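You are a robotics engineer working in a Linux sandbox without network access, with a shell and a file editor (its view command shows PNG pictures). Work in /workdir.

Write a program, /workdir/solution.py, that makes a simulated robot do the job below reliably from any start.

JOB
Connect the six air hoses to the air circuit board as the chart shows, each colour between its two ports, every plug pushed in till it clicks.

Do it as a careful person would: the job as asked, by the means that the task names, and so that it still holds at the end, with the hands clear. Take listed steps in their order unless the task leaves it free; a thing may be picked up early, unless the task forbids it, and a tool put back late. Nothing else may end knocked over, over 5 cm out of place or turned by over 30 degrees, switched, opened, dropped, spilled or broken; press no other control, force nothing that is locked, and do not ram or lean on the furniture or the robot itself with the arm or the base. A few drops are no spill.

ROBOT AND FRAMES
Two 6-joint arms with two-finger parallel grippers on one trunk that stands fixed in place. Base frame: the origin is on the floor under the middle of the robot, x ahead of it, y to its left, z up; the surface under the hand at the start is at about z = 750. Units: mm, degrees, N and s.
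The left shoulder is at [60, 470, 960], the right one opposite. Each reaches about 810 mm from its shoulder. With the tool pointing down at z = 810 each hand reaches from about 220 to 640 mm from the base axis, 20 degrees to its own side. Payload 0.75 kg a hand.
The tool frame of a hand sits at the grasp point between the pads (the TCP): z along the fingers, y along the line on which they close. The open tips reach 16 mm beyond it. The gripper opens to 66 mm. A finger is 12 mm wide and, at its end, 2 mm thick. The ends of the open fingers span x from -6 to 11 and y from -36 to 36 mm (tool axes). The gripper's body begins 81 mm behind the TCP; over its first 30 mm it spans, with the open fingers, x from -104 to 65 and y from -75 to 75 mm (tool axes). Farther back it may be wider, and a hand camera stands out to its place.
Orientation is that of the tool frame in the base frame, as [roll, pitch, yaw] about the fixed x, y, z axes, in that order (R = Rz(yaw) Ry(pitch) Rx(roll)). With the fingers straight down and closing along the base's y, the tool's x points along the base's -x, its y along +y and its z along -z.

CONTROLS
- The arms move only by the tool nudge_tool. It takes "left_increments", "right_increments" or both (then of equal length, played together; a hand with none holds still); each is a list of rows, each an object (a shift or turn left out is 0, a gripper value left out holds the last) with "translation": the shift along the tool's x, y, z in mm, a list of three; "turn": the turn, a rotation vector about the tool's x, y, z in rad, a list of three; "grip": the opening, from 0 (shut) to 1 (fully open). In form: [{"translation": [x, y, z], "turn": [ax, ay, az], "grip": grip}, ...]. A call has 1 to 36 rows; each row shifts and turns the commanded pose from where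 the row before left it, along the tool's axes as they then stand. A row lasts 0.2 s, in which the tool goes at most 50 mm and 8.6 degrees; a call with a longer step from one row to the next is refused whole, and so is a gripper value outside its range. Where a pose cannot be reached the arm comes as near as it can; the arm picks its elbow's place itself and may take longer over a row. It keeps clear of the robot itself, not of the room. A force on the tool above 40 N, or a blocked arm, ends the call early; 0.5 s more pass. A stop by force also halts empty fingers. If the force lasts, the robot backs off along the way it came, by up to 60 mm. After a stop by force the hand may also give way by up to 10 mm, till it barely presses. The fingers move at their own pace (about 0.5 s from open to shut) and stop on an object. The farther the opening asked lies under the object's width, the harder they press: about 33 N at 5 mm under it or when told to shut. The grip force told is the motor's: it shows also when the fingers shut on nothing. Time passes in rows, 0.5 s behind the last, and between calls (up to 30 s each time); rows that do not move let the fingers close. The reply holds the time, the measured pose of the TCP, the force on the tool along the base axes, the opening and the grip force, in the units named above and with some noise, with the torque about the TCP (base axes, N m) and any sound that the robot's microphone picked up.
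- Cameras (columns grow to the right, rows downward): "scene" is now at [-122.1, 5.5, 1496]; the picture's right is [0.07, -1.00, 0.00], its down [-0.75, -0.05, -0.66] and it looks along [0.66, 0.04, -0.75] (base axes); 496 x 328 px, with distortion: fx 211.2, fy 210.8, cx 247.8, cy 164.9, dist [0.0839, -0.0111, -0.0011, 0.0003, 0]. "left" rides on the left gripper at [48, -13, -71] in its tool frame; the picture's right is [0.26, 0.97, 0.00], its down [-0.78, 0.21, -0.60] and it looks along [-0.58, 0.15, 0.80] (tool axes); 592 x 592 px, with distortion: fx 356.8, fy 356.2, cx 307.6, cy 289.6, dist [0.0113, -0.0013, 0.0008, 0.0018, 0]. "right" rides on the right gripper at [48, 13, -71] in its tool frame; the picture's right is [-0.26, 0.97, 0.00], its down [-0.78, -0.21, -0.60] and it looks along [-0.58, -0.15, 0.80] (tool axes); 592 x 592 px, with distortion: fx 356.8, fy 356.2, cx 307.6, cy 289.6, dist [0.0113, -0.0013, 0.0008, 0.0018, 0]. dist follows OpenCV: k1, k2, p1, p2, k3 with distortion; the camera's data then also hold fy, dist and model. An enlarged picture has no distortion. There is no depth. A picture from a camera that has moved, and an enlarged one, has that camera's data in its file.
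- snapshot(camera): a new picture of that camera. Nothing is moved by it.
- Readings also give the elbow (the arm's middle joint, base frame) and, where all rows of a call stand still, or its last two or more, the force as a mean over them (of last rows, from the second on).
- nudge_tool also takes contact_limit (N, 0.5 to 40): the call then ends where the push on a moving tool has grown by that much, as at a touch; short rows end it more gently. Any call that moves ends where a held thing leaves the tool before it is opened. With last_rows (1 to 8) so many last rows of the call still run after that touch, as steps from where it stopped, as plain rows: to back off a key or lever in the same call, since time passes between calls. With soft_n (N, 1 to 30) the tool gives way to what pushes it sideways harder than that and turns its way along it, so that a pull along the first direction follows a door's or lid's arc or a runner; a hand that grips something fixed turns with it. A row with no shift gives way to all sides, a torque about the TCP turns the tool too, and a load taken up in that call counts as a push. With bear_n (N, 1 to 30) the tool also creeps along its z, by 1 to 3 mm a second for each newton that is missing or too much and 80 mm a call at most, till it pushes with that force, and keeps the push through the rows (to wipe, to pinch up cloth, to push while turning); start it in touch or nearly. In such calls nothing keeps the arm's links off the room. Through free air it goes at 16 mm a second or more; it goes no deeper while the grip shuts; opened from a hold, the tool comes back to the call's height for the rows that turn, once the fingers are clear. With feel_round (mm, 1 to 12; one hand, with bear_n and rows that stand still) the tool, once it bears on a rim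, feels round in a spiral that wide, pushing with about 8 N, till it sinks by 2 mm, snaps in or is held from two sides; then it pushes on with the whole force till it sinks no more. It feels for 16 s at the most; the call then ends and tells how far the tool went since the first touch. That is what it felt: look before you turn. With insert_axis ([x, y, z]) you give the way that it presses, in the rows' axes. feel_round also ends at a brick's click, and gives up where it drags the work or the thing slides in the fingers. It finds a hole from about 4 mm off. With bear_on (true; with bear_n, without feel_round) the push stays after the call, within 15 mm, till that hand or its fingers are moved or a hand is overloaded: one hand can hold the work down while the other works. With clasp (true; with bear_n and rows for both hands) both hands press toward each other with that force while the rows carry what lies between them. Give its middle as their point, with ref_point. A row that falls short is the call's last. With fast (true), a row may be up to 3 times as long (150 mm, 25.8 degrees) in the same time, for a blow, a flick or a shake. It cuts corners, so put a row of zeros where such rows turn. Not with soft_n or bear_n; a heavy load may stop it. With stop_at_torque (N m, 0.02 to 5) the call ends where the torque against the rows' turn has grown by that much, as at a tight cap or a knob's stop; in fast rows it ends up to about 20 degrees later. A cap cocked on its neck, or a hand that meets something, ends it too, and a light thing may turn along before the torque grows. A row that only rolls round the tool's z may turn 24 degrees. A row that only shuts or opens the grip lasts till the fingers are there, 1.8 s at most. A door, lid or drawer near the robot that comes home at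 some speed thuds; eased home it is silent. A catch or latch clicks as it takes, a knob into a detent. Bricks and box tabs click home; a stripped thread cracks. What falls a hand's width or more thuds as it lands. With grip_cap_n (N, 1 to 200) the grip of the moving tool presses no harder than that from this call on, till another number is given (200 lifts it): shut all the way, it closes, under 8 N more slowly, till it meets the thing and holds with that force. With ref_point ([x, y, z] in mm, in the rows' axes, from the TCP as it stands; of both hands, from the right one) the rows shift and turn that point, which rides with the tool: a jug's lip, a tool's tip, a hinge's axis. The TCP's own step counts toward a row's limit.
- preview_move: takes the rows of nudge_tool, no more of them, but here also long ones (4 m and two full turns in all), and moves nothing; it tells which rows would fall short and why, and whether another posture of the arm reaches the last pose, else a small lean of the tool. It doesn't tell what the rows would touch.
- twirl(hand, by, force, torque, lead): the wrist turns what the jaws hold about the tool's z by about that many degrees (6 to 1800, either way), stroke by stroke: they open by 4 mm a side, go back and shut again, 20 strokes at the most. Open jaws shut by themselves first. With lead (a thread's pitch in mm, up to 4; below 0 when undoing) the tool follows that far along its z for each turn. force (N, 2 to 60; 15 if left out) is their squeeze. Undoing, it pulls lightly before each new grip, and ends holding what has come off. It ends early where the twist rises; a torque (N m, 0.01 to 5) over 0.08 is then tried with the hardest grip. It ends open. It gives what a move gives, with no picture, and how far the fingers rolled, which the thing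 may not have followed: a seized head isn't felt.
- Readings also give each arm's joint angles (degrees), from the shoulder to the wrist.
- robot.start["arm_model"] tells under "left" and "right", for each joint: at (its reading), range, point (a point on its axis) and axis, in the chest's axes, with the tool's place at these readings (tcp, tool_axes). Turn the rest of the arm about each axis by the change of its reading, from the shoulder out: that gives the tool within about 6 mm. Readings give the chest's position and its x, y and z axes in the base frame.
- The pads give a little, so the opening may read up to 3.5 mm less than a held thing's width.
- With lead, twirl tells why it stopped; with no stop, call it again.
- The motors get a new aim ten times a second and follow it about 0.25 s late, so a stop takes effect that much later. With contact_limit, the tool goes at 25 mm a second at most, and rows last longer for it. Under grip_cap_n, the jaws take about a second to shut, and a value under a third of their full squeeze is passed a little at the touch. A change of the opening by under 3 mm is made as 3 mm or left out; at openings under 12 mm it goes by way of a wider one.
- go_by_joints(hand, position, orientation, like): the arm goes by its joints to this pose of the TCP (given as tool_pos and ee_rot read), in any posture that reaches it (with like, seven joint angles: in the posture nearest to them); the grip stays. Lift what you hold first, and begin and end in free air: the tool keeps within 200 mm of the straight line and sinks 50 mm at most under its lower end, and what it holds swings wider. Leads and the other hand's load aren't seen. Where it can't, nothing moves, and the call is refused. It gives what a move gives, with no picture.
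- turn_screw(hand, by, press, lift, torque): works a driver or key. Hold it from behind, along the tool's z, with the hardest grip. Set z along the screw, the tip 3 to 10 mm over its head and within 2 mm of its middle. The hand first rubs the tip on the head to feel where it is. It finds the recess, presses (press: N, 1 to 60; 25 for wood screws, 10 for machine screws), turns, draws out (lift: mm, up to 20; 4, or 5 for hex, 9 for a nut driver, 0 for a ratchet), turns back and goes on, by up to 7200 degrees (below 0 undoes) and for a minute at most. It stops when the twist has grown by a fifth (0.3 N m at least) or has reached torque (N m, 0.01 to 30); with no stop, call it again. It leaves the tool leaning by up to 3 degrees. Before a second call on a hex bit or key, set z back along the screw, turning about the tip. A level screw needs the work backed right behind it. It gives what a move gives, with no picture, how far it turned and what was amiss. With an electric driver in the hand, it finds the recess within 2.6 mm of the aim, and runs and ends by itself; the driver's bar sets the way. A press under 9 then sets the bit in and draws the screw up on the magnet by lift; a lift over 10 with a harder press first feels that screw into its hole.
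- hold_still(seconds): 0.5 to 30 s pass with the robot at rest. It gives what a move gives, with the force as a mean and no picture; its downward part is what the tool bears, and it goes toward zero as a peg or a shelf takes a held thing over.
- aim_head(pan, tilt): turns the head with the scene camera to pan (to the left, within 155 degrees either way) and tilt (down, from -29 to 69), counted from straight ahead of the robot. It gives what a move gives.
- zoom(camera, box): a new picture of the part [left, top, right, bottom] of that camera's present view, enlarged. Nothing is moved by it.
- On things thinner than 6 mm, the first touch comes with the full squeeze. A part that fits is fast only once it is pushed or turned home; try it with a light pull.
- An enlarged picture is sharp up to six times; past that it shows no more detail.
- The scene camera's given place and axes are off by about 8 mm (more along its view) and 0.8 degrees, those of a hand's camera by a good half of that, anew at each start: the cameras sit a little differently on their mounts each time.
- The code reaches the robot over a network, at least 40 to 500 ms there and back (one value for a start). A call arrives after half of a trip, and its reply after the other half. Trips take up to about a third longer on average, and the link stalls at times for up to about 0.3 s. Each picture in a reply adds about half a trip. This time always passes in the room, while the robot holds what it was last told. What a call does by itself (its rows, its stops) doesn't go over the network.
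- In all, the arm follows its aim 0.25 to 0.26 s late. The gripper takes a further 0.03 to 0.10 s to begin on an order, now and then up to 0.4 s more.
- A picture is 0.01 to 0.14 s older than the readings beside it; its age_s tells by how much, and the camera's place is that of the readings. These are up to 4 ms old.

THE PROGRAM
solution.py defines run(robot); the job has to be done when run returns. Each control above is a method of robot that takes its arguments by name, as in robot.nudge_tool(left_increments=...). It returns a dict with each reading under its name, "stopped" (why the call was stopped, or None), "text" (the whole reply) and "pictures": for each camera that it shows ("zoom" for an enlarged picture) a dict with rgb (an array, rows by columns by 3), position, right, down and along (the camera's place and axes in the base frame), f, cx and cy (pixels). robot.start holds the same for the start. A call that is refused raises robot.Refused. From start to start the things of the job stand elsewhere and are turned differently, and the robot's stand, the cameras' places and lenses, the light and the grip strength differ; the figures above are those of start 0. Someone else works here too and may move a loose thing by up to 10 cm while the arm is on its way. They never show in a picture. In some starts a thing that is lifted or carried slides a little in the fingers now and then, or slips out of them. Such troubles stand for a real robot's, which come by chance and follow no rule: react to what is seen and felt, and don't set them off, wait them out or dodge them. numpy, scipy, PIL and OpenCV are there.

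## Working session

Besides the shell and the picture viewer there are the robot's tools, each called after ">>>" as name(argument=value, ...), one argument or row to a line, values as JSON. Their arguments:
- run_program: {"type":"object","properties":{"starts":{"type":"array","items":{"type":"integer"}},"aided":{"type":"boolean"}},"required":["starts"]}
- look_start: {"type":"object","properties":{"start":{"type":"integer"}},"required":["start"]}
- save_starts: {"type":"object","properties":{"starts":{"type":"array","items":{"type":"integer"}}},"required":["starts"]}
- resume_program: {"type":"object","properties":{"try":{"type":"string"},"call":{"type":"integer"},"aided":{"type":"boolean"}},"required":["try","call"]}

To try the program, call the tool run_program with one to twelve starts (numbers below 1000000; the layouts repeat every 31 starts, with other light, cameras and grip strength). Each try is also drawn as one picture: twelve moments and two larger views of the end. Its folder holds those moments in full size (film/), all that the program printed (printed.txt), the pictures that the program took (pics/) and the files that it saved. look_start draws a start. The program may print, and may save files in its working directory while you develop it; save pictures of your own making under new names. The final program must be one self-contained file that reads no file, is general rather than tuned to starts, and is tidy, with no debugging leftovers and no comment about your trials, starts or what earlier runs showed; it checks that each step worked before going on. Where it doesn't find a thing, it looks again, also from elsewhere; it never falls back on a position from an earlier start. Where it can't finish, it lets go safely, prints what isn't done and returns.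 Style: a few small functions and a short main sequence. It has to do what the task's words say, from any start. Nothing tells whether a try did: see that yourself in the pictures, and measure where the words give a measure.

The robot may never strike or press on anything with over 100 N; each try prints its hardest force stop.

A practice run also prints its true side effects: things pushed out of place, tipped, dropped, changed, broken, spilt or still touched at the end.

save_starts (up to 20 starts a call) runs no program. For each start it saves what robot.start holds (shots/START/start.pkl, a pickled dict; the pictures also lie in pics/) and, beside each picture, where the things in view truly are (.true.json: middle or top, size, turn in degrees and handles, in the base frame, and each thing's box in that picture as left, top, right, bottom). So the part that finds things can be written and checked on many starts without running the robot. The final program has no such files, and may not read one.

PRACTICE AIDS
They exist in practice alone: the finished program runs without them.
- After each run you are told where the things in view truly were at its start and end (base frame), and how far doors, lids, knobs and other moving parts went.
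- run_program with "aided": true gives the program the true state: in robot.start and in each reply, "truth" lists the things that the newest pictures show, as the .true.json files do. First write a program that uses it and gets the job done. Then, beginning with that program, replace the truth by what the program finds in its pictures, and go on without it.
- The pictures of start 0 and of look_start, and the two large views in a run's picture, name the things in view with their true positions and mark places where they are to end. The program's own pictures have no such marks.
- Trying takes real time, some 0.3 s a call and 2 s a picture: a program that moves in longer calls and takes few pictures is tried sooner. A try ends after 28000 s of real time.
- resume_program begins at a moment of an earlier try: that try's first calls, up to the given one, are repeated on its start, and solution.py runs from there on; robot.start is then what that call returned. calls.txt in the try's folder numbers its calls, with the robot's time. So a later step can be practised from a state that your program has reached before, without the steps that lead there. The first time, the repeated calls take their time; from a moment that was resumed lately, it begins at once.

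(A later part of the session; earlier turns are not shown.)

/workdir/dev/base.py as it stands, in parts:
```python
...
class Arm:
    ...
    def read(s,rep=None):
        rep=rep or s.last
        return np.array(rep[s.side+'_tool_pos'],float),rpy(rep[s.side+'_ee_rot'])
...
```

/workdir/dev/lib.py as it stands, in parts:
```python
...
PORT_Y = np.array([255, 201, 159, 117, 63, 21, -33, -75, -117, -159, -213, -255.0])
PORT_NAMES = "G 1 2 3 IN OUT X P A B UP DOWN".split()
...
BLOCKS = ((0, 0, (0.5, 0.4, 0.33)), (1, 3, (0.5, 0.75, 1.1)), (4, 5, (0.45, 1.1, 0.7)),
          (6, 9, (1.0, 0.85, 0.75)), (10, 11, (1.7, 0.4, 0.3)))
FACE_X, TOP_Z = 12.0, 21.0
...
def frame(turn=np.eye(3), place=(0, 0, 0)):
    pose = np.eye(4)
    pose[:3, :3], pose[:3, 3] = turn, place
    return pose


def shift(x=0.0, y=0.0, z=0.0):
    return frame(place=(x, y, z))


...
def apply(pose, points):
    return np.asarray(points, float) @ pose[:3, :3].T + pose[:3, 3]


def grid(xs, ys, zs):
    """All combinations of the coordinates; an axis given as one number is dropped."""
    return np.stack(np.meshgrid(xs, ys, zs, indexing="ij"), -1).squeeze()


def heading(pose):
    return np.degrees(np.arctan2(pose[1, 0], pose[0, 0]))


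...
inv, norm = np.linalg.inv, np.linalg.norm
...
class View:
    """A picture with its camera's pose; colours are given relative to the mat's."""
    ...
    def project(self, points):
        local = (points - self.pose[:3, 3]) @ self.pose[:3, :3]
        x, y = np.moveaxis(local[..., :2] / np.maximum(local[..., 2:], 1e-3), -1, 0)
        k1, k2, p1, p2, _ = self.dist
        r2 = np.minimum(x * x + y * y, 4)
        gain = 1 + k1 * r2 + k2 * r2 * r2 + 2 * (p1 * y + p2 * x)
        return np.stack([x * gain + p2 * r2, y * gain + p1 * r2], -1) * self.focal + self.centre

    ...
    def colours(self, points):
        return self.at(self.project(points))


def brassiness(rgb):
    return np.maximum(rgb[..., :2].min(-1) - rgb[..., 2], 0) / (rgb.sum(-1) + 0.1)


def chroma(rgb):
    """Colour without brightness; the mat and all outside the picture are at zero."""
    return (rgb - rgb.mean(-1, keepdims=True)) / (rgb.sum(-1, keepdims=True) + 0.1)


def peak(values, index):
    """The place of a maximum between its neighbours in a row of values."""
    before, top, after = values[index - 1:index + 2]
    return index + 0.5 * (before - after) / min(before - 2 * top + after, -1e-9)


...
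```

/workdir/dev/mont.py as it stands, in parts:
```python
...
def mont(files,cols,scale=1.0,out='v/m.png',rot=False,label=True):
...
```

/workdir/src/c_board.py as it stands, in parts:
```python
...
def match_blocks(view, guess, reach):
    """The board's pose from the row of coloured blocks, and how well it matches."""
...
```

```bash
cd /workdir && ls . dev src runs && cat dev/mk.sh && cat src/a_geom.py src/b_view.py
```

```text
.:
__pycache__
dev
pics
runs
shots
solution.py
src
start0
v

dev:
an1.py
an2.py
base.py
col.py
kin.py
lib.py
meas.py
meas2.py
meas3.py
meas4.py
meas5.py
meas6.py
mk.sh
mont.py
sfm.py
t1.py

runs:
002_start1
004_start0
005_start0
006_start0
006_start7
007_start0

src:
a_geom.py
b_view.py
c_board.py
d_arm.py
#!/bin/bash
# mk.sh [experiment]: build solution.py from src (and an experiment that overrides run)
cd /workdir; cat src/*.py > solution.py; cp solution.py dev/lib.py
for f in "$@"; do cat $f >> solution.py; done
python3 -m py_compile solution.py
import itertools

import cv2
import numpy as np
from scipy.optimize import least_squares, linear_sum_assignment
from scipy.spatial.transform import Rotation

TABLE_Z = 750.0

# The board's frame: origin amid the port mouths, x into the ports, y to the left, z up.
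PORT_Y = np.array([255, 201, 159, 117, 63, 21, -33, -75, -117, -159, -213, -255.0])
PORT_NAMES = "G 1 2 3 IN OUT X P A B UP DOWN".split()
PORT_HEIGHT = 38.0
BLOCKS = ((0, 0, (0.5, 0.4, 0.33)), (1, 3, (0.5, 0.75, 1.1)), (4, 5, (0.45, 1.1, 0.7)),
          (6, 9, (1.0, 0.85, 0.75)), (10, 11, (1.7, 0.4, 0.3)))
FACE_X, TOP_Z = 12.0, 21.0


# ---------------------------------------------------------------- geometry

def rot(axes, degrees):
    return Rotation.from_euler(axes, degrees, degrees=True).as_matrix()


def frame(turn=np.eye(3), place=(0, 0, 0)):
    pose = np.eye(4)
    pose[:3, :3], pose[:3, 3] = turn, place
    return pose


def shift(x=0.0, y=0.0, z=0.0):
    return frame(place=(x, y, z))


def twist(six):
    """The pose given by three shifts (mm) and a rotation vector (degrees)."""
    return frame(Rotation.from_rotvec(six[3:], degrees=True).as_matrix(), six[:3])


def untwist(pose):
    return np.r_[pose[:3, 3], Rotation.from_matrix(pose[:3, :3]).as_rotvec(degrees=True)]


def apply(pose, points):
    return np.asarray(points, float) @ pose[:3, :3].T + pose[:3, 3]


def grid(xs, ys, zs):
    """All combinations of the coordinates; an axis given as one number is dropped."""
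    return np.stack(np.meshgrid(xs, ys, zs, indexing="ij"), -1).squeeze()


def heading(pose):
    return np.degrees(np.arctan2(pose[1, 0], pose[0, 0]))


def wrap(degrees):
    return (degrees + 180) % 360 - 180


inv, norm = np.linalg.inv, np.linalg.norm
DOWN = np.diag([-1.0, 1.0, -1.0])


# ---------------------------------------------------------------- pictures

class View:
    """A picture with its camera's pose; colours are given relative to the mat's."""

    def __init__(self, picture, mat=None):
        axes = np.array([picture[k] for k in ("right", "down", "along")]).T
        self.pose = frame(Rotation.from_matrix(axes).as_matrix(), picture["position"])
        self.focal = np.array([picture["f"], picture.get("fy", picture["f"])])
        self.centre = np.array([picture["cx"], picture["cy"]])
        self.dist = picture.get("dist", np.zeros(5))
        self.rgb = picture["rgb"].astype(np.float32) + 6
        self.mat = self.mat_colour() if mat is None else mat
        self.rgb /= self.mat.astype(np.float32)

    def mat_colour(self):
        red, green, blue = cv2.blur(self.rgb, (5, 5)).reshape(-1, 3).T
        bluish = (red < 0.9 * green) & (red > 0.62 * green) & (blue > 1.07 * green) \
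            & (blue < 1.42 * green) & (green > 60)
        return np.median(self.rgb.reshape(-1, 3)[bluish], axis=0)

    def project(self, points):
        local = (points - self.pose[:3, 3]) @ self.pose[:3, :3]
        x, y = np.moveaxis(local[..., :2] / np.maximum(local[..., 2:], 1e-3), -1, 0)
        k1, k2, p1, p2, _ = self.dist
        r2 = np.minimum(x * x + y * y, 4)
        gain = 1 + k1 * r2 + k2 * r2 * r2 + 2 * (p1 * y + p2 * x)
        return np.stack([x * gain + p2 * r2, y * gain + p1 * r2], -1) * self.focal + self.centre

    def at(self, pixels):
        """Colours at a table of pixels; zero outside the picture."""
        return cv2.remap(self.rgb, np.clip(pixels, -9, 9999).astype(np.float32), None, cv2.INTER_LINEAR)

    def colours(self, points):
        return self.at(self.project(points))


def brassiness(rgb):
    return np.maximum(rgb[..., :2].min(-1) - rgb[..., 2], 0) / (rgb.sum(-1) + 0.1)


def chroma(rgb):
    """Colour without brightness; the mat and all outside the picture are at zero."""
    return (rgb - rgb.mean(-1, keepdims=True)) / (rgb.sum(-1, keepdims=True) + 0.1)


def peak(values, index):
    """The place of a maximum between its neighbours in a row of values."""
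    before, top, after = values[index - 1:index + 2]
    return index + 0.5 * (before - after) / min(before - 2 * top + after, -1e-9)


def solve(residuals, start, spread, scale):
    """Robust least squares that keeps within about `spread` of zero where the data say nothing."""
    def both(x):
        misses = residuals(x) / scale
        return np.r_[np.sign(misses) * np.sqrt(np.log1p(misses ** 2)), x / spread]
    return least_squares(both, start, x_scale=spread, method="lm", max_nfev=120).x
```

```bash
cd /workdir && cat src/c_board.py src/d_arm.py dev/base.py dev/mont.py dev/t1.py
```

```text
# ---------------------------------------------------------------- the board

def match_blocks(view, guess, reach):
    """The board's pose from the row of coloured blocks, and how well it matches."""
    step, (half_x, half_y) = 3.0, (45, 300)
    xs, ys = (np.arange(-half, half + 1, step) for half in (half_x, half_y))
    model = np.ones((len(xs), len(ys), 3), np.float32)
    for first, last, colour in BLOCKS:
        model[np.ix_(abs(xs) < 34, (ys < PORT_Y[first] + 24) & (ys > PORT_Y[last] - 24))] = colour
    best = (-1, guess)
    for yaw in np.arange(-12, 13, 1.5):
        pose = guess @ frame(rot("z", yaw))
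        seen = view.colours(apply(pose, grid(np.arange(-half_x - reach, half_x + reach + 1, step) + 12,
                                             np.arange(-half_y - reach, half_y + reach + 1, step), TOP_Z)))
        scores = cv2.matchTemplate(chroma(seen), chroma(model), cv2.TM_CCORR_NORMED)
        _, score, _, (col, row) = cv2.minMaxLoc(scores)
        if score > best[0]:
            best = (score, pose @ shift(row * step - reach, col * step - reach))
    return best[1], best[0]


def port_pixels(view, board, reach):
    """Which empty ports show within `reach` of their places, and their pixels."""
    step = 0.25
    small, large = (np.arange(-half, half + 0.1, step) for half in (5.25, 5.25 + reach))
    ring = np.clip(np.hypot(*np.meshgrid(small, small)) - 3.3, 0, 1).astype(np.float32)
    ports, pixels = [], []
    for port, y in enumerate(PORT_Y):
        brass = brassiness(view.colours(apply(board, grid(0, y + large, large))))
        scores = cv2.matchTemplate(brass, ring, cv2.TM_CCOEFF) / (ring.size * ring.var())
        scores = np.minimum(scores / 0.08, 1) * cv2.matchTemplate(brass, ring, cv2.TM_CCOEFF_NORMED)
        _, score, _, (col, row) = cv2.minMaxLoc(scores)
        if score > 0.8 and 0 < min(row, col) and max(row, col) < len(scores) - 1:
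            dy, dz = np.array([peak(scores[:, col], row), peak(scores[row], col)]) * step - reach
            ports.append(port)
            pixels.append(view.project(apply(board, (0, y + dy, dz))))
    return np.array(ports, int), np.array(pixels).reshape(-1, 2)


# ---------------------------------------------------------------- the arms

TOOL_ON_WRIST = rot("y", -90) @ DOWN
PLAY = np.array([0.2, 1.2, 0.52, 0.18, 0.22, 0.18])     # half the friction band of each joint, degrees
SAG = np.array([0.0, -0.6, 0.0, 0.0, 0.0, 0.0])


class Arm:
    """Moves one hand to true poses: it allows for joint friction and for the readings' error."""

    def __init__(self, robot, side):
        self.robot, self.side = robot, side
        model = robot.start["arm_model"][side]
        points = np.array(model["point"] + [model["tcp"]])[[1, 3, 5, 7]]
        self.shoulder = points[0] + robot.start["chest position"]
        self.upper, self.fore, self.hand = norm(np.diff(points, axis=0), axis=1)
        self.bend, self.offset = np.eye(3), np.zeros(3)
        self.sag = SAG.copy()
        self.take_readings(robot.start)
        self.command = self.motor_pose(self.q)

    def forearm(self, q):
        return rot("ZY", (q[0], q[1] + q[2] - 90))

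    def motor_pose(self, q, bend=np.eye(3), offset=0.0):
        forearm = self.forearm(q)
        wrist = self.shoulder + rot("ZY", q[:2])[:, 2] * self.upper + forearm[:, 0] * self.fore
        turn = forearm @ bend @ rot("XYX", q[3:]) @ TOOL_ON_WRIST
        return frame(turn, wrist + turn[:, 2] * self.hand + offset)

    def motor_angles(self, pose, bend=np.eye(3), offset=0.0):
        x, y, z = reach = pose[:3, 3] - offset - pose[:3, 2] * self.hand - self.shoulder
        cosine = (reach @ reach - self.upper ** 2 - self.fore ** 2) / (2 * self.upper * self.fore)
        elbow = np.arccos(np.clip(cosine, -1, 1))
        lean = np.arctan2(np.hypot(x, y), z) - np.arctan2(self.fore * np.sin(elbow),
                                                          self.upper + self.fore * np.cos(elbow))
        q = np.degrees([np.arctan2(y, x), lean, elbow])
        wrist = (self.forearm(q) @ bend).T @ pose[:3, :3] @ TOOL_ON_WRIST.T
        return np.r_[q, Rotation.from_matrix(wrist).as_euler("XYX", degrees=True)]

    def angles(self, pose):
        return self.motor_angles(pose, self.bend, self.offset)

    @property
    def pose(self):
        return self.motor_pose(self.q, self.bend, self.offset)

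    def take_readings(self, reply):
        self.reply = reply
        self.read = frame(rot("xyz", reply[self.side + "_ee_rot"]), reply[self.side + "_tool_pos"])
        self.q = self.motor_angles(self.read)

    def send(self, commands, grip=None, **options):
        """Plays a list of commanded joint angles as rows."""
        rows = []
        for q in commands:
            goal = self.motor_pose(q)
            step = untwist(inv(self.command) @ goal)
            count = int(max(norm(step[:3]) / 48, norm(step[3:]) / 8.4)) + 1
            for k in range(count):
                along = twist(np.r_[0, 0, 0, step[3:] * k / count])[:3, :3]
                rows.append({"translation": (step[:3] @ along / count).tolist(),
                             "turn": np.radians(step[3:] / count).tolist()})
            self.command = goal
        if grip is not None:
            rows[0]["grip"] = grip
        for first in range(0, len(rows), 36):
            self.take_readings(self.robot.nudge_tool(**{self.side + "_increments": rows[first:first + 36]}, **options))
            if self.reply["stopped"]:
                break

    def follow(self, path, grip=None):
        """Goes through these joint angles, leading each joint by its friction band."""
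        steps = np.diff([self.q, *path], axis=0)
        leads = PLAY * np.clip(steps / 0.04, -1, 1)
        self.send(list(path + self.sag + leads), grip)
        moved = abs(self.q - path[-1] + steps.sum(0)) > 0.15
        self.sag += 0.4 * moved * (abs(steps[-1]) > 0.04) * np.clip(path[-1] - self.q, -1, 1)

    def move(self, goal, pace=30.0, grip=None):
        """Takes the TCP along a straight line; the hand spins the way that its wrist allows."""
        start, first, last = self.pose, self.q, self.angles(goal)
        count = int(max(norm(goal[:3, 3] - start[:3, 3]) / pace, abs(last - first)[3:].max() * 4 / pace)) + 1
        path = []
        for part in np.arange(1, count + 1) / count:
            q = first + (last - first) * part
            between = self.motor_pose(q, self.bend, self.offset)
            between[:3, 3] = start[:3, 3] + (goal - start)[:3, 3] * part
            path.append(np.r_[self.angles(between)[:3], q[3:]])
        self.follow(np.array(path), grip)
import numpy as np, cv2, pickle, time
from scipy.spatial.transform import Rotation as Rot
np.set_printoptions(precision=1,suppress=True,linewidth=160)
def rpy(a): return Rot.from_euler('xyz',a,degrees=True).as_matrix()
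def Rz(d): return rpy([0,0,d])
def Ry(d): return rpy([0,d,0])
def Rx(d): return rpy([d,0,0])
DOWN=np.diag([-1.,1,-1])
class Arm:
    def __init__(s,robot,side):
        s.r=robot;s.side=side;s.last=robot.start
        s.p,s.R=s.read()
    def read(s,rep=None):
        rep=rep or s.last
        return np.array(rep[s.side+'_tool_pos'],float),rpy(rep[s.side+'_ee_rot'])
    def rows(s,p,R,step=40,astep=8,grip=None):
        rv=Rot.from_matrix(s.R.T@R).as_rotvec()
        n=max(1,int(np.ceil(max(np.linalg.norm(p-s.p)/step,np.degrees(np.linalg.norm(rv))/astep))))
        out=[];Rk=s.R
        for k in range(n):
            row={'translation':list(map(float,Rk.T@(p-s.p)/n)),'turn':list(map(float,rv/n))}
            if grip is not None: row['grip']=grip
            out.append(row);Rk=Rk@Rot.from_rotvec(rv/n).as_matrix()
        s.p,s.R=np.array(p,float),R
        return out
    def go(s,p,R=None,step=40,grip=None,**kw):
        R=s.R if R is None else R
        rows=s.rows(np.array(p,float),R,step,grip=grip)
        return s.play(rows,**kw)
    def play(s,rows,**kw):
        s.last=s.r.nudge_tool(**{s.side+'_increments':rows},**kw)
        q,Q=s.read()
        print(s.side,'t',s.last['time_s'],'cmd',s.p,'err',q-s.p,'rot',np.degrees(Rot.from_matrix(Q@s.R.T).as_rotvec()),'F',s.last[s.side+'_force'],'w',s.last[s.side+'_gripper_width'],s.last['stopped'],list(s.last.get('pictures',{})))
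        return s.last
import sys,cv2,numpy as np
def mont(files,cols,scale=1.0,out='v/m.png',rot=False,label=True):
    ims=[]
    for f in files:
        im=cv2.imread(f) if isinstance(f,str) else f
        if rot: im=im[::-1,::-1].copy()
        im=cv2.resize(im,None,fx=scale,fy=scale,interpolation=cv2.INTER_AREA if scale<1 else cv2.INTER_CUBIC)
        if label and isinstance(f,str): cv2.putText(im,f[-28:],(3,12),0,0.4,(0,255,255),1)
        ims.append(im)
    h=max(i.shape[0] for i in ims);w=max(i.shape[1] for i in ims)
    rows=(len(ims)+cols-1)//cols
    M=np.zeros((rows*h,cols*w,3),np.uint8)
    for k,i in enumerate(ims):
        M[k//cols*h:k//cols*h+i.shape[0],k%cols*w:k%cols*w+i.shape[1]]=i
    cv2.imwrite(out,M)
if __name__=='__main__':
    mont(sys.argv[4:],int(sys.argv[1]),float(sys.argv[2]),sys.argv[3])
from lib import *
import pickle
np.set_printoptions(precision=2,suppress=True,linewidth=170)
class R: pass
for i in range(31):
    d=pickle.load(open(f'shots/{i}/start.pkl','rb'));r=R();r.start=d
    v=View(d['pictures']['scene']);b,s=match_blocks(v,shift(550,0,788),120)
    out=[i,b[:2,3],round(heading(b),1),round(s,2)]
    for side in ('left','right'):
        a=Arm(r,side)
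        if i==0:print(a.q,d[side+'_joint angles'],abs(a.pose-a.read).max())
        v=View(d['pictures'][side]);b2,s=match_blocks(v,b,75);out+=[side,b2[:2,3]-b[:2,3],round(heading(b2),1),round(s,2)]
    print(*out)
```

View /workdir/start0/pics/000_scene.png

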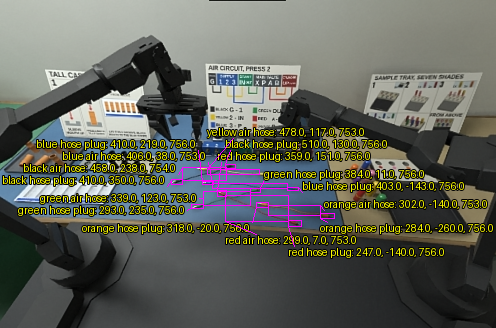

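```bash
cd /workdir && ls v runs/004_start0 runs/004_start0/pics runs/005_start0/pics runs/002_start1/pics| head -120; cat shots/0/pics/000_scene.true.json | head -60
```

```text
runs/002_start1/pics:
000_left.json
000_left.png
000_right.json
000_right.png
000_scene.json
000_scene.png

runs/004_start0:
calls.txt
film
film.png
log.pkl
pics
printed.txt
solution.py

runs/004_start0/pics:
000_left.json
000_left.png
000_right.json
000_right.png
000_scene.json
000_scene.png
003_zoom.json
003_zoom.png
004_zoom.json
004_zoom.png
007_left.json
007_left.png
009_left.json
009_left.png
010_zoom.json
010_zoom.png
012_left.json
012_left.png
015_left.json
015_left.png
017_left.json
017_left.png
018_scene.json
018_scene.png

runs/005_start0/pics:
000_left.json
000_left.png
000_right.json
000_right.png
000_scene.json
000_scene.png
003_zoom.json
003_zoom.png
004_zoom.json
004_zoom.png
007_left.json
007_left.png
008_zoom.json
008_zoom.png
010_left.json
010_left.png
011_zoom.json
011_zoom.png
013_left.json
013_left.png
014_zoom.json
014_zoom.png
017_left.json
017_left.png
018_zoom.json
018_zoom.png
020_left.json
020_left.png
021_zoom.json
021_zoom.png
023_left.json
023_left.png
025_zoom.json
025_zoom.png
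026_zoom.json
026_zoom.png
027_zoom.json
027_zoom.png
031_right.json
031_right.png
032_zoom.json
032_zoom.png
034_right.json
034_right.png
035_zoom.json
035_zoom.png
037_right.json
037_right.png
038_zoom.json
038_zoom.png
041_right.json
041_right.png
042_zoom.json
042_zoom.png
044_right.json
044_right.png
045_zoom.json
045_zoom.png
047_right.json
047_right.png
048_zoom.json
048_zoom.png

v:
006_start0.npy
006_start0.png
006_start7.npy
006_start7.png
a.png
frame.pkl
m.png
pp.pkl
sfm.pkl
{"time_s": 0.0, "things": [{"name": "green air hose", "centre": [339.0, 123.0, 753.0], "corners": [[376.0, 30.0, 756.0], [301.0, 216.0, 756.0], [301.0, 216.0, 756.0], [376.0, 30.0, 756.0]], "top_z": 756.0, "box": [203, 191, 250, 205]}, {"name": "green hose plug", "centre": [293.0, 235.0, 756.0], "size": [12.0, 12.0, 46.0], "yaw": -159.0, "tilt": 90, "foot_top_z": [750.0, 762.0], "box": [191, 204, 203, 208]}, {"name": "green hose plug", "centre": [384.0, 11.0, 756.0], "size": [12.0, 12.0, 46.0], "yaw": 26.0, "tilt": 90, "foot_top_z": [750.0, 762.0], "box": [250, 188, 260, 192]}, {"name": "orange air hose", "centre": [302.0, -140.0, 753.0], "corners": [[315.0, -41.0, 756.0], [315.0, -41.0, 756.0], [287.0, -239.0, 756.0], [287.0, -239.0, 756.0]], "top_z": 756.0, "box": [268, 205, 320, 215]}, {"name": "orange hose plug", "centre": [318.0, -20.0, 756.0], "size": [12.0, 12.0, 46.0], "yaw": -17.0, "tilt": 90, "foot_top_z": [750.0, 762.0], "box": [256, 202, 268, 207]}, {"name": "orange hose plug", "centre": [284.0, -260.0, 756.0], "size": [12.0, 12.0, 46.0], "yaw": 176.0, "tilt": 90, "foot_top_z": [750.0, 762.0], "box": [320, 213, 334, 218]}, {"name": "red air hose", "centre": [299.0, 7.0, 753.0], "corners": [[350.0, 132.0, 757.0], [350.0, 132.0, 757.0], [254.0, -120.0, 756.0], [254.0, -120.0, 756.0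]], "top_z": 757.0, "box": [225, 195, 288, 221]}, {"name": "red hose plug", "centre": [359.0, 151.0, 756.0], "size": [12.0, 12.0, 46.0], "yaw": -120.0, "tilt": 88, "foot_top_z": [750.0, 763.0], "box": [217, 190, 226, 196]}, {"name": "red hose plug", "centre": [247.0, -140.0, 756.0], "size": [12.0, 12.0, 46.0], "yaw": 94.0, "tilt": 90, "foot_top_z": [750.0, 762.0], "box": [288, 220, 301, 226]}, {"name": "black air hose", "centre": [458.0, 238.0, 754.0], "corners": [[500.0, 148.0, 757.0], [418.0, 330.0, 756.0], [418.0, 330.0, 756.0], [500.0, 148.0, 757.0]], "top_z": 757.0, "box": [182, 167, 226, 180]}, {"name": "black hose plug", "centre": [410.0, 350.0, 756.0], "size": [12.0, 12.0, 46.0], "yaw": -159.0, "tilt": 90, "foot_top_z": [750.0, 762.0], "box": [171, 179, 182, 184]}, {"name": "black hose plug", "centre": [510.0, 130.0, 756.0], "size": [12.0, 12.0, 46.0], "yaw": -62.0, "tilt": 88, "foot_top_z": [750.0, 763.0], "box": [225, 164, 235, 168]}, {"name": "blue air hose", "centre": [406.0, 38.0, 753.0], "corners": [[410.0, 198.0, 756.0], [410.0, 198.0, 756.0], [403.0, -122.0, 756.0], [403.0, -122.0, 756.0]], "top_z": 756.0, "box": [212, 183, 287, 188]}, {"name": "blue hose plug", "centre": [410.0, 219.0, 756.0], "size": [12.0, 12.0, 46.0], "yaw": 178.0, "tilt": 90, "foot_top_z": [750.0, 762.0], "box": [202, 181, 213, 184]}, {"name": "blue hose plug", "centre": [403.0, -143.0, 756.0], "size": [12.0, 12.0, 46.0], "yaw": 177.0, "tilt": 90, "foot_top_z": [750.0, 762.0], "box": [287, 187, 298, 190]}, {"name": "yellow air hose", "centre": [478.0, 117.0, 753.0], "corners": [[485.0, 237.0, 756.0], [485.0, 237.0, 756.0], [471.0, -3.0, 756.0], [471.0, -3.0, 756.0]], "top_z": 756.0, "box": [207, 169, 259, 174]}]}
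```

```bash
cd /workdir && python3 - <<'E'
import sys; sys.path.insert(0,'dev')
from mont import mont
import glob
f=sorted(glob.glob('runs/005_start0/pics/0[0-4]*_left.png'))[1:]+sorted(glob.glob('runs/005_start0/pics/0[0-4]*_right.png'))[1:]
mont(f,4,0.7,'v/m.png',rot=True)
mont(['runs/005_start0/pics/003_zoom.png','runs/005_start0/pics/004_zoom.png'],2,1,'v/a.png')
E
cat runs/005_start0/solution.py | tail -50
```

```text
def Rz(d): return rpy([0,0,d])
def Ry(d): return rpy([0,d,0])
def Rx(d): return rpy([d,0,0])
DOWN=np.diag([-1.,1,-1])
class Arm:
    def __init__(s,robot,side):
        s.r=robot;s.side=side;s.last=robot.start
        s.p,s.R=s.read()
    def read(s,rep=None):
        rep=rep or s.last
        return np.array(rep[s.side+'_tool_pos'],float),rpy(rep[s.side+'_ee_rot'])
    def rows(s,p,R,step=40,astep=8,grip=None):
        rv=Rot.from_matrix(s.R.T@R).as_rotvec()
        n=max(1,int(np.ceil(max(np.linalg.norm(p-s.p)/step,np.degrees(np.linalg.norm(rv))/astep))))
        out=[];Rk=s.R
        for k in range(n):
            row={'translation':list(map(float,Rk.T@(p-s.p)/n)),'turn':list(map(float,rv/n))}
            if grip is not None: row['grip']=grip
            out.append(row);Rk=Rk@Rot.from_rotvec(rv/n).as_matrix()
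        s.p,s.R=np.array(p,float),R
        return out
    def go(s,p,R=None,step=40,grip=None,**kw):
        R=s.R if R is None else R
        rows=s.rows(np.array(p,float),R,step,grip=grip)
        return s.play(rows,**kw)
    def play(s,rows,**kw):
        s.last=s.r.nudge_tool(**{s.side+'_increments':rows},**kw)
        q,Q=s.read()
        print(s.side,'t',s.last['time_s'],'cmd',s.p,'err',q-s.p,'rot',np.degrees(Rot.from_matrix(Q@s.R.T).as_rotvec()),'F',s.last[s.side+'_force'],'w',s.last[s.side+'_gripper_width'],s.last['stopped'],list(s.last.get('pictures',{})))
        return s.last
def run(robot):
    L=Arm(robot,'left');R=Arm(robot,'right')
    log=[]
    def shot(c,box=None):
        r=robot.snapshot(camera=c) if box is None else robot.zoom(camera=c,box=box)
        log.append(r)
    t0=time.time()
    L.go([330,330,1050],DOWN)
    R.go([330,-330,1050],DOWN)
    print('real',time.time()-t0)
    shot('scene',[185,120,268,175]);shot('scene',[245,120,328,175])
    print('real',time.time()-t0)
    for p,Q in (([470,150,850],Ry(-25)@DOWN),([500,190,830],Ry(-30)@DOWN),([520,60,830],Rz(-15)@Ry(-35)@DOWN),([540,230,900],Ry(-5)@DOWN),([540,200,830],Rz(-50)@Ry(-30)@DOWN),([400,50,900],Ry(-25)@DOWN)):
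        L.go(p,Q); shot('left'); shot('left',[160,230,456,526])
    shot('left',[100,120,250,270]);shot('left',[370,170,520,320])
    L.go([330,330,1050],DOWN)
    for p,Q in (([470,-110,850],Ry(-25)@DOWN),([500,-170,830],Ry(-30)@DOWN),([520,-40,830],Rz(15)@Ry(-35)@DOWN),([520,-170,900],Ry(-5)@DOWN),([520,-190,830],Rz(50)@Ry(-30)@DOWN),([400,-30,900],Ry(-25)@DOWN)):
        R.go(p,Q); shot('right'); shot('right',[160,230,456,526])
    print('real',time.time()-t0)
    pickle.dump(log,open('log.pkl','wb'))
```

View /workdir/v/m.png

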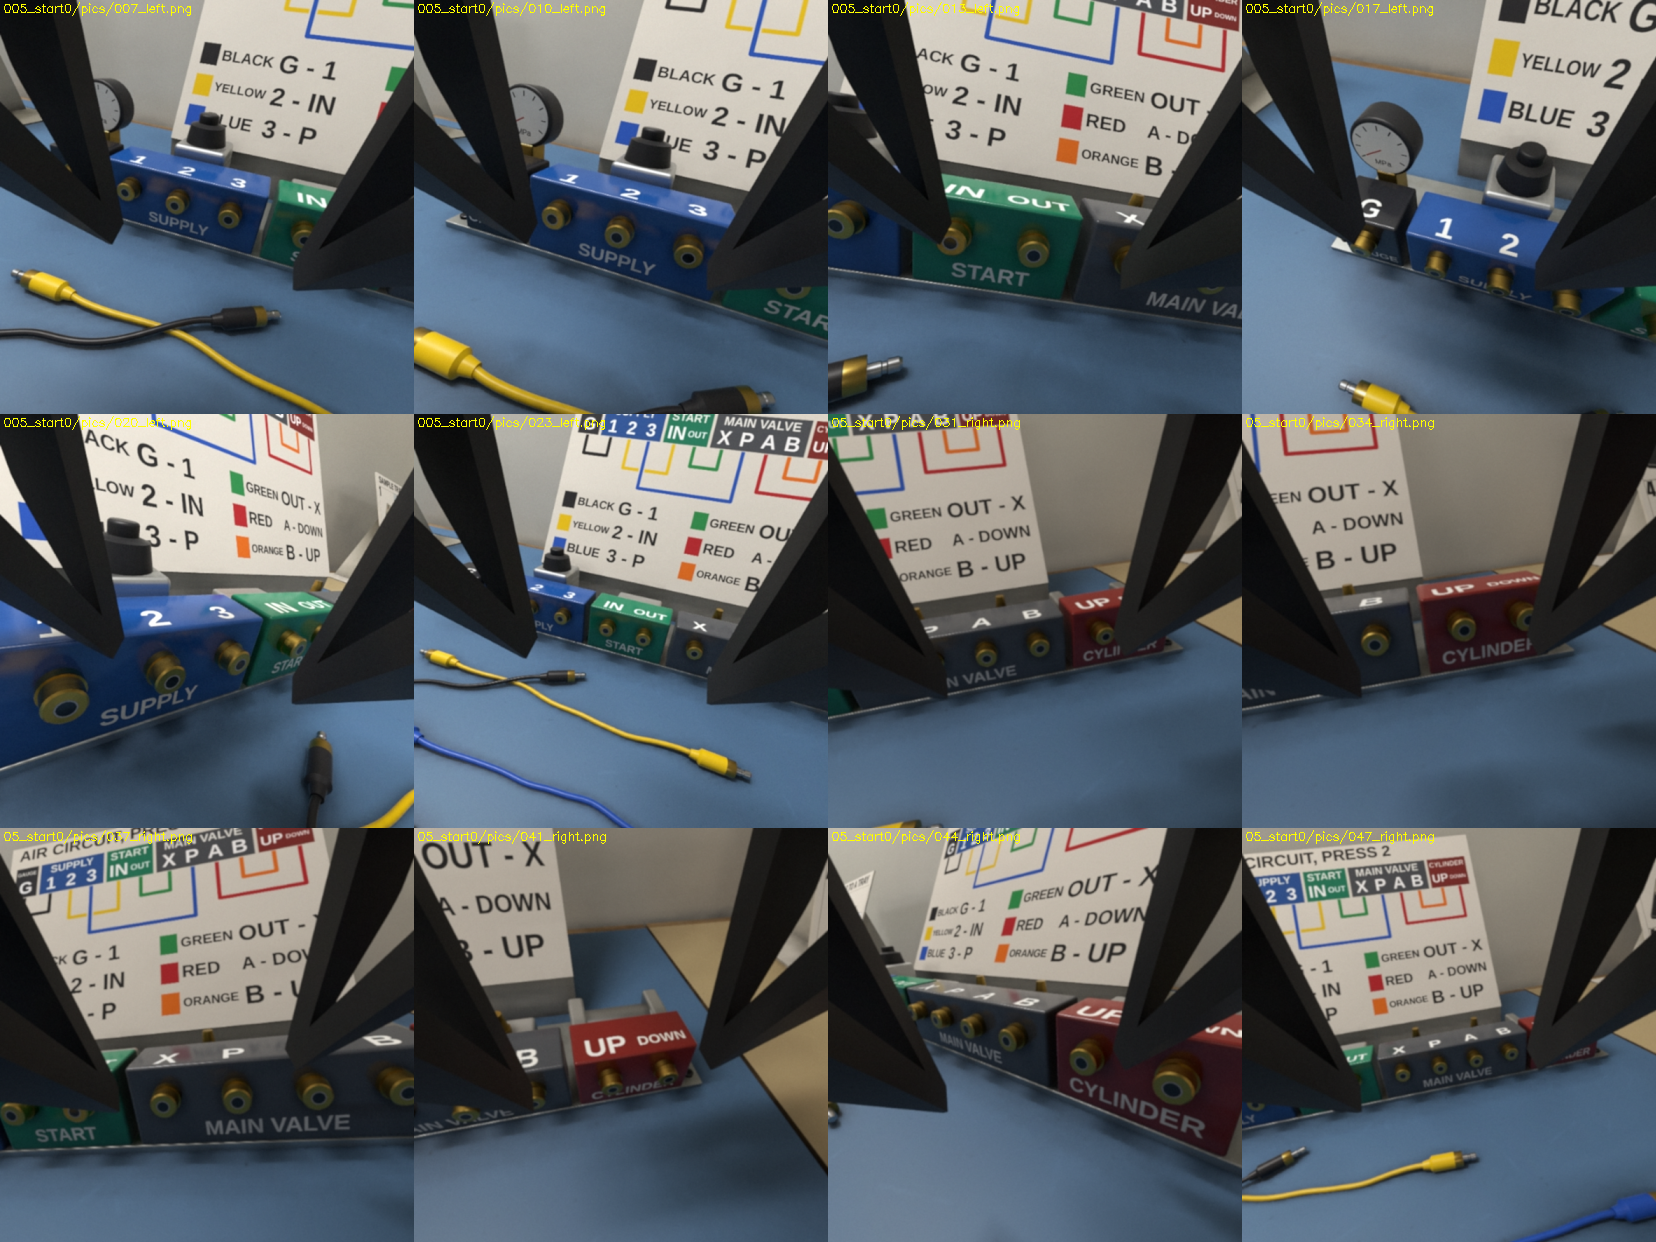

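View /workdir/v/a.png

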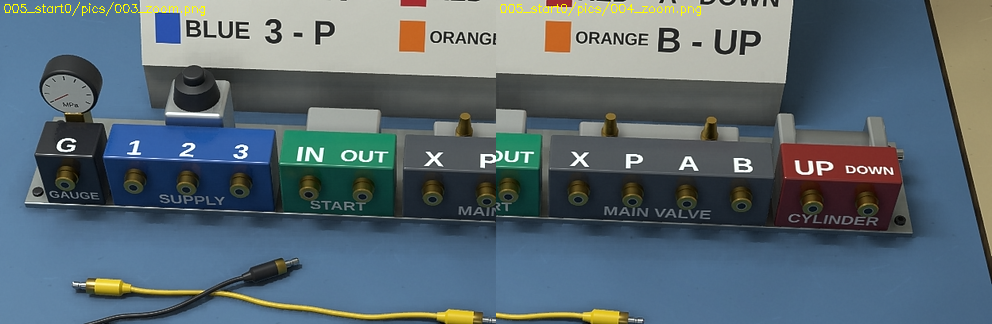

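```bash
cd /workdir && python3 - <<'E'
import re
s=open('src/c_board.py').read()
i=s.index('def port_pixels')
s=s[:i]+'''def find_mouths(view, board, reach):
    """The empty mouths that show within `reach` of the row of ports, as points in the board's frame."""
    step = 0.25
    across = np.arange(-5.25, 5.3, step)
    ring = np.clip(np.hypot(*np.meshgrid(across, across)) - 3.3, 0, 1).astype(np.float32)
    plane = grid(0, *(np.arange(-half, half, step) for half in (265 + reach, 6 + reach)))
    brass = brassiness(view.colours(apply(board, plane)))
    scores = cv2.matchTemplate(brass, ring, cv2.TM_CCOEFF) / (ring.size * ring.var())
    scores = np.clip(scores / 0.06, 0, 1) * cv2.matchTemplate(brass, ring, cv2.TM_CCOEFF_NORMED)
    tops = (scores > 0.72) & (scores == cv2.dilate(scores, np.ones((41, 41))))
    return np.array([plane[0, 0] + (0, peak(scores[:, col], row) * step + 5.25, peak(scores[row], col) * step + 5.25)
                     for row, col in np.argwhere(tops[1:-1, 1:-1]) + 1]).reshape(-1, 3)


def sight_ports(view, board, reach):
    """The empty ports in the view, told by their spacing and their blocks' colours, and their pixels."""
    mouths = find_mouths(view, board, reach)
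    if not len(mouths):
        return np.zeros(0, int), np.zeros((0, 2))
    around = np.array([(FACE_X, y, z) for y in (-17, -13, 13, 17) for z in (-4, 2, 8)])
    faces = chroma(np.median(view.colours(apply(board, mouths[:, None] + around)), axis=1))
    blocks = chroma(np.array([c for first, last, c in BLOCKS for _ in range(first, last + 1)]))
    alike = 0.3 + np.exp(-(norm(faces[:, None] - blocks, axis=-1) / 0.12) ** 2)
    middle, best = mouths[:, 1].mean(), np.zeros(1)
    for slide, stretch in itertools.product(np.arange(-reach, reach + 1, 2), np.linspace(-1, 1, 9) * reach / 400):
        ys = mouths[:, 1] + slide + stretch * (mouths[:, 1] - middle)
        fits = alike * np.exp(-((ys[:, None] - PORT_Y) / 5) ** 2)
        if fits.sum() > best.sum():
            best = fits
    found = best.max(1) > 0.15
    return best.argmax(1)[found], view.project(apply(board, mouths[found]))
'''
open('src/c_board.py','w').write(s)
E
dev/mk.sh; cat > dev/t2.py <<'E'
from lib import *
import pickle,time
from mont import mont
np.set_printoptions(precision=2,suppress=True,linewidth=170)
d=pickle.load(open('shots/0/start.pkl','rb'))
b,s=match_blocks(View(d['pictures']['scene']),shift(550,0,788),120);print(b[:3,3],heading(b))
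log=pickle.load(open('runs/005_start0/log.pkl','rb'))
ims=[]
for r in log:
    k=list(r['pictures'])[0]
    if k=='zoom':continue
    v=View(r['pictures'][k]);t=time.time()
    m=find_mouths(v,b,60)
    p,px=sight_ports(v,b,60)
    print(k,len(m),[PORT_NAMES[i] for i in p],(m[:,1]-PORT_Y[p] if len(m)==len(p) else m),m[:,2],round(time.time()-t,2))
    im=r['pictures'][k]['rgb'][...,::-1].copy()
    for x in px: cv2.circle(im,tuple(int(u) for u in x),12,(0,0,255),1)
    ims.append(im)
mont(ims,4,0.6,'v/m.png',rot=True)
E
python3 dev/t2.py
```

```text
[577.  39. 788.] 0.0
left 3 ['3', '2', '1'] [-10.08  -4.61  -0.32] [-3.46 -1.03  1.46] 0.74
left 3 ['3', '2', '1'] [-15.74  -7.3   -0.19] [-8.15 -5.41 -2.62] 0.49
left 2 ['OUT', '3'] [-13.04   6.73] [-6.94 -1.44] 0.59
left 4 ['2', '1', 'G'] [[  0.    94.04 -47.67]
 [  0.   151.08 -41.31]
 [  0.   205.66 -35.14]
 [  0.   273.05 -27.64]] [-47.67 -41.31 -35.14 -27.64] 0.54
left 4 ['X', 'IN', '1'] [[  0.    -2.66 -30.05]
 [  0.    79.73 -24.29]
 [  0.   140.19 -20.18]
 [  0.   197.54 -16.12]] [-30.05 -24.29 -20.18 -16.12] 0.55
left 4 ['X', 'OUT', 'IN', '3'] [-18.37 -12.28  -8.75  -4.93] [-1.94  0.72  2.4   5.29] 0.58
right 3 ['UP', 'B', 'A'] [-35.6  -24.01 -17.31] [-24.22 -20.69 -18.12] 0.47
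right 3 ['DOWN', 'UP', 'B'] [-35.   -26.1  -16.52] [-15.33 -13.02  -9.97] 0.45
right 4 ['B', 'A', 'P'] [[   0.   -144.31  -18.87]
 [   0.    -93.83  -16.27]
 [   0.    -45.24  -13.74]
 [   0.     59.34   -8.24]] [-18.87 -16.27 -13.74  -8.24] 0.53
right 3 ['UP', 'P'] [[   0.   -285.93  -56.02]
 [   0.   -227.8   -49.74]
 [   0.   -102.8   -36.62]] [-56.02 -49.74 -36.62] 0.47
right 5 ['UP', 'B', 'A', 'P'] [[   0.   -265.5   -14.33]
 [   0.   -215.82  -11.14]
 [   0.   -154.11   -7.15]
 [   0.   -108.57   -4.28]
 [   0.    -64.5    -1.65]] [-14.33 -11.14  -7.15  -4.28  -1.65] 0.47
right 4 ['B', 'A', 'P', 'X'] [-38.38 -31.35 -25.31 -20.43] [-30.73 -28.59 -26.59 -24.72] 0.46
```

```bash
cd /workdir && python3 - <<'E'
s=open('src/c_board.py').read()
i=s.index('def sight_ports')
s=s[:i]+'''def name_mouths(view, board, mouths):
    """Which ports these mouths are, told by their spacing and by their blocks' colours."""
    around = np.array([(FACE_X, y, z) for y in (-17, -13, 13, 17) for z in (-4, 2, 8)])
    faces = chroma(np.median(view.colours(apply(board, mouths[:, None] + around)), axis=1))
    blocks = chroma(np.array([c for first, last, c in BLOCKS for _ in range(first, last + 1)]))
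    unlike = np.minimum(norm(faces[:, None] - blocks, axis=-1) / 0.06, 3) ** 2

    def cost(ports):
        stretch, slide = np.polyfit(PORT_Y[ports], mouths[:, 1], 1)
        misses = mouths[:, 1] - slide - stretch * PORT_Y[ports]
        return (misses @ misses / 4 + ((stretch - 1) / 0.12) ** 2 + unlike[range(len(ports)), ports].sum()
                + (np.mean(mouths[:, 1] - PORT_Y[ports]) / 30) ** 2)
    return min((list(ports)[::-1] for ports in itertools.combinations(range(12), len(mouths))), key=cost)
'''
open('src/c_board.py','w').write(s)
E
dev/mk.sh; cat > dev/t2.py <<'E'
from lib import *
import pickle,time
from mont import mont
np.set_printoptions(precision=2,suppress=True,linewidth=170)
d=pickle.load(open('shots/0/start.pkl','rb'))
b,s=match_blocks(View(d['pictures']['scene']),shift(550,0,788),120);print(b[:3,3],heading(b))
log=pickle.load(open('runs/005_start0/log.pkl','rb'))
ims=[]
for r in log:
    k=list(r['pictures'])[0]
    if k=='zoom':continue
    v=View(r['pictures'][k]);t=time.time()
    m=find_mouths(v,b,70)
    p=name_mouths(v,b,m)
    print(k,len(m),[PORT_NAMES[i] for i in p],m[:,1]-PORT_Y[p],m[:,2],round(time.time()-t,2))
E
python3 dev/t2.py; python3 -c "
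import pickle;d=pickle.load(open('v/sfm.pkl','rb'));print(type(d),d if len(str(d))<1500 else str(d)[:1500])"
```

```text
[577.  39. 788.] 0.0
left 3 ['3', '2', '1'] [-10.08  -4.61  -0.32] [-3.46 -1.03  1.46] 0.5
left 3 ['3', '2', '1'] [-15.74  -7.3   -0.19] [-8.15 -5.41 -2.62] 0.31
left 2 ['OUT', '2'] [-13.04 -35.27] [-6.94 -1.44] 0.3
left 4 ['3', '2', '1', 'G'] [-22.96  -7.92   4.66  18.05] [-47.67 -41.31 -35.14 -27.64] 0.31
left 4 ['A', 'OUT', '3', '1'] [114.34  58.73  23.19  -3.46] [-30.05 -24.29 -20.18 -16.12] 0.38
left 4 ['X', 'OUT', 'IN', '3'] [-18.37 -12.28  -8.75  -4.93] [-1.94  0.72  2.4   5.29] 0.28
right 3 ['UP', 'B', 'A'] [-35.6  -24.01 -17.31] [-24.22 -20.69 -18.12] 0.33
right 3 ['DOWN', 'UP', 'B'] [-35.   -26.1  -16.52] [-15.33 -13.02  -9.97] 0.29
right 4 ['A', 'P', 'X', 'IN'] [-27.31 -18.83 -12.24  -3.66] [-18.87 -16.27 -13.74  -8.24] 0.31
right 3 ['UP', 'B', 'X'] [-72.93 -68.8  -69.8 ] [-56.02 -49.74 -36.62] 0.29
right 5 ['DOWN', 'UP', 'B', 'A', 'P'] [-10.5   -2.82   4.89   8.43  10.5 ] [-14.33 -11.14  -7.15  -4.28  -1.65] 0.4
right 4 ['B', 'A', 'P', 'X'] [-38.38 -31.35 -25.31 -20.43] [-30.73 -28.59 -26.59 -24.72] 0.31
<class 'tuple'> ([(0, {'position': array([-122.1,    5.5, 1496. ]), 'right': array([ 0.0654, -0.9979,  0.    ]), 'down': array([-0.7498, -0.0491, -0.6598]), 'along': array([ 0.6584,  0.0432, -0.7514]), 'f': 607.6, 'cx': 241.8, 'cy': 309.5, 'age_s': 0.023, 'rgb': array([[[147, 151, 145],
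        [149, 153, 147],
        [149, 154, 147],
        ...,
        [126, 127, 117],
        [126, 128, 117],
        [126, 127, 116]],

       [[149, 154, 148],
        [150, 154, 148],
        [149, 154, 147],
        ...,
        [125, 127, 116],
        [126, 127, 116],
        [125, 127, 116]],

       [[149, 155, 149],
        [149, 154, 148],
        [150, 155, 148],
        ...,
        [126, 128, 117],
        [125, 126, 115],
        [125, 126, 116]],

       ...,

       [[ 88, 120, 150],
        [ 88, 118, 149],
        [ 88, 118, 149],
        ...,
        [144, 132,  97],
        [144, 131,  97],
        [143, 129,  96]],

       [[ 87, 119, 150],
        [ 88, 119, 150],
        [ 88, 119, 149],
        ...,
        [145, 133,  99],
        [145, 133,  99],
        [143, 130,  98]],

       [[ 87, 118, 150],
        [ 87, 118, 149],
        [ 88, 119, 149],
        ...,
        [144, 132,  98],
        [145, 133, 100],
        [145, 132, 100]]], shape=(324, 496, 3), dtype=uint8)}), (0, {'position': array([-122.1,    5.5, 1496. ]), 'right': array([ 0.0654, -0.9979,  0.    ]), 'down': array([-0.7498, -0.0492, -0.6598]), 'along': array([ 0.6584,  0.0432, -0.7514]), 'f': 624.8, 'cx': 227.5, 'cy'
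```

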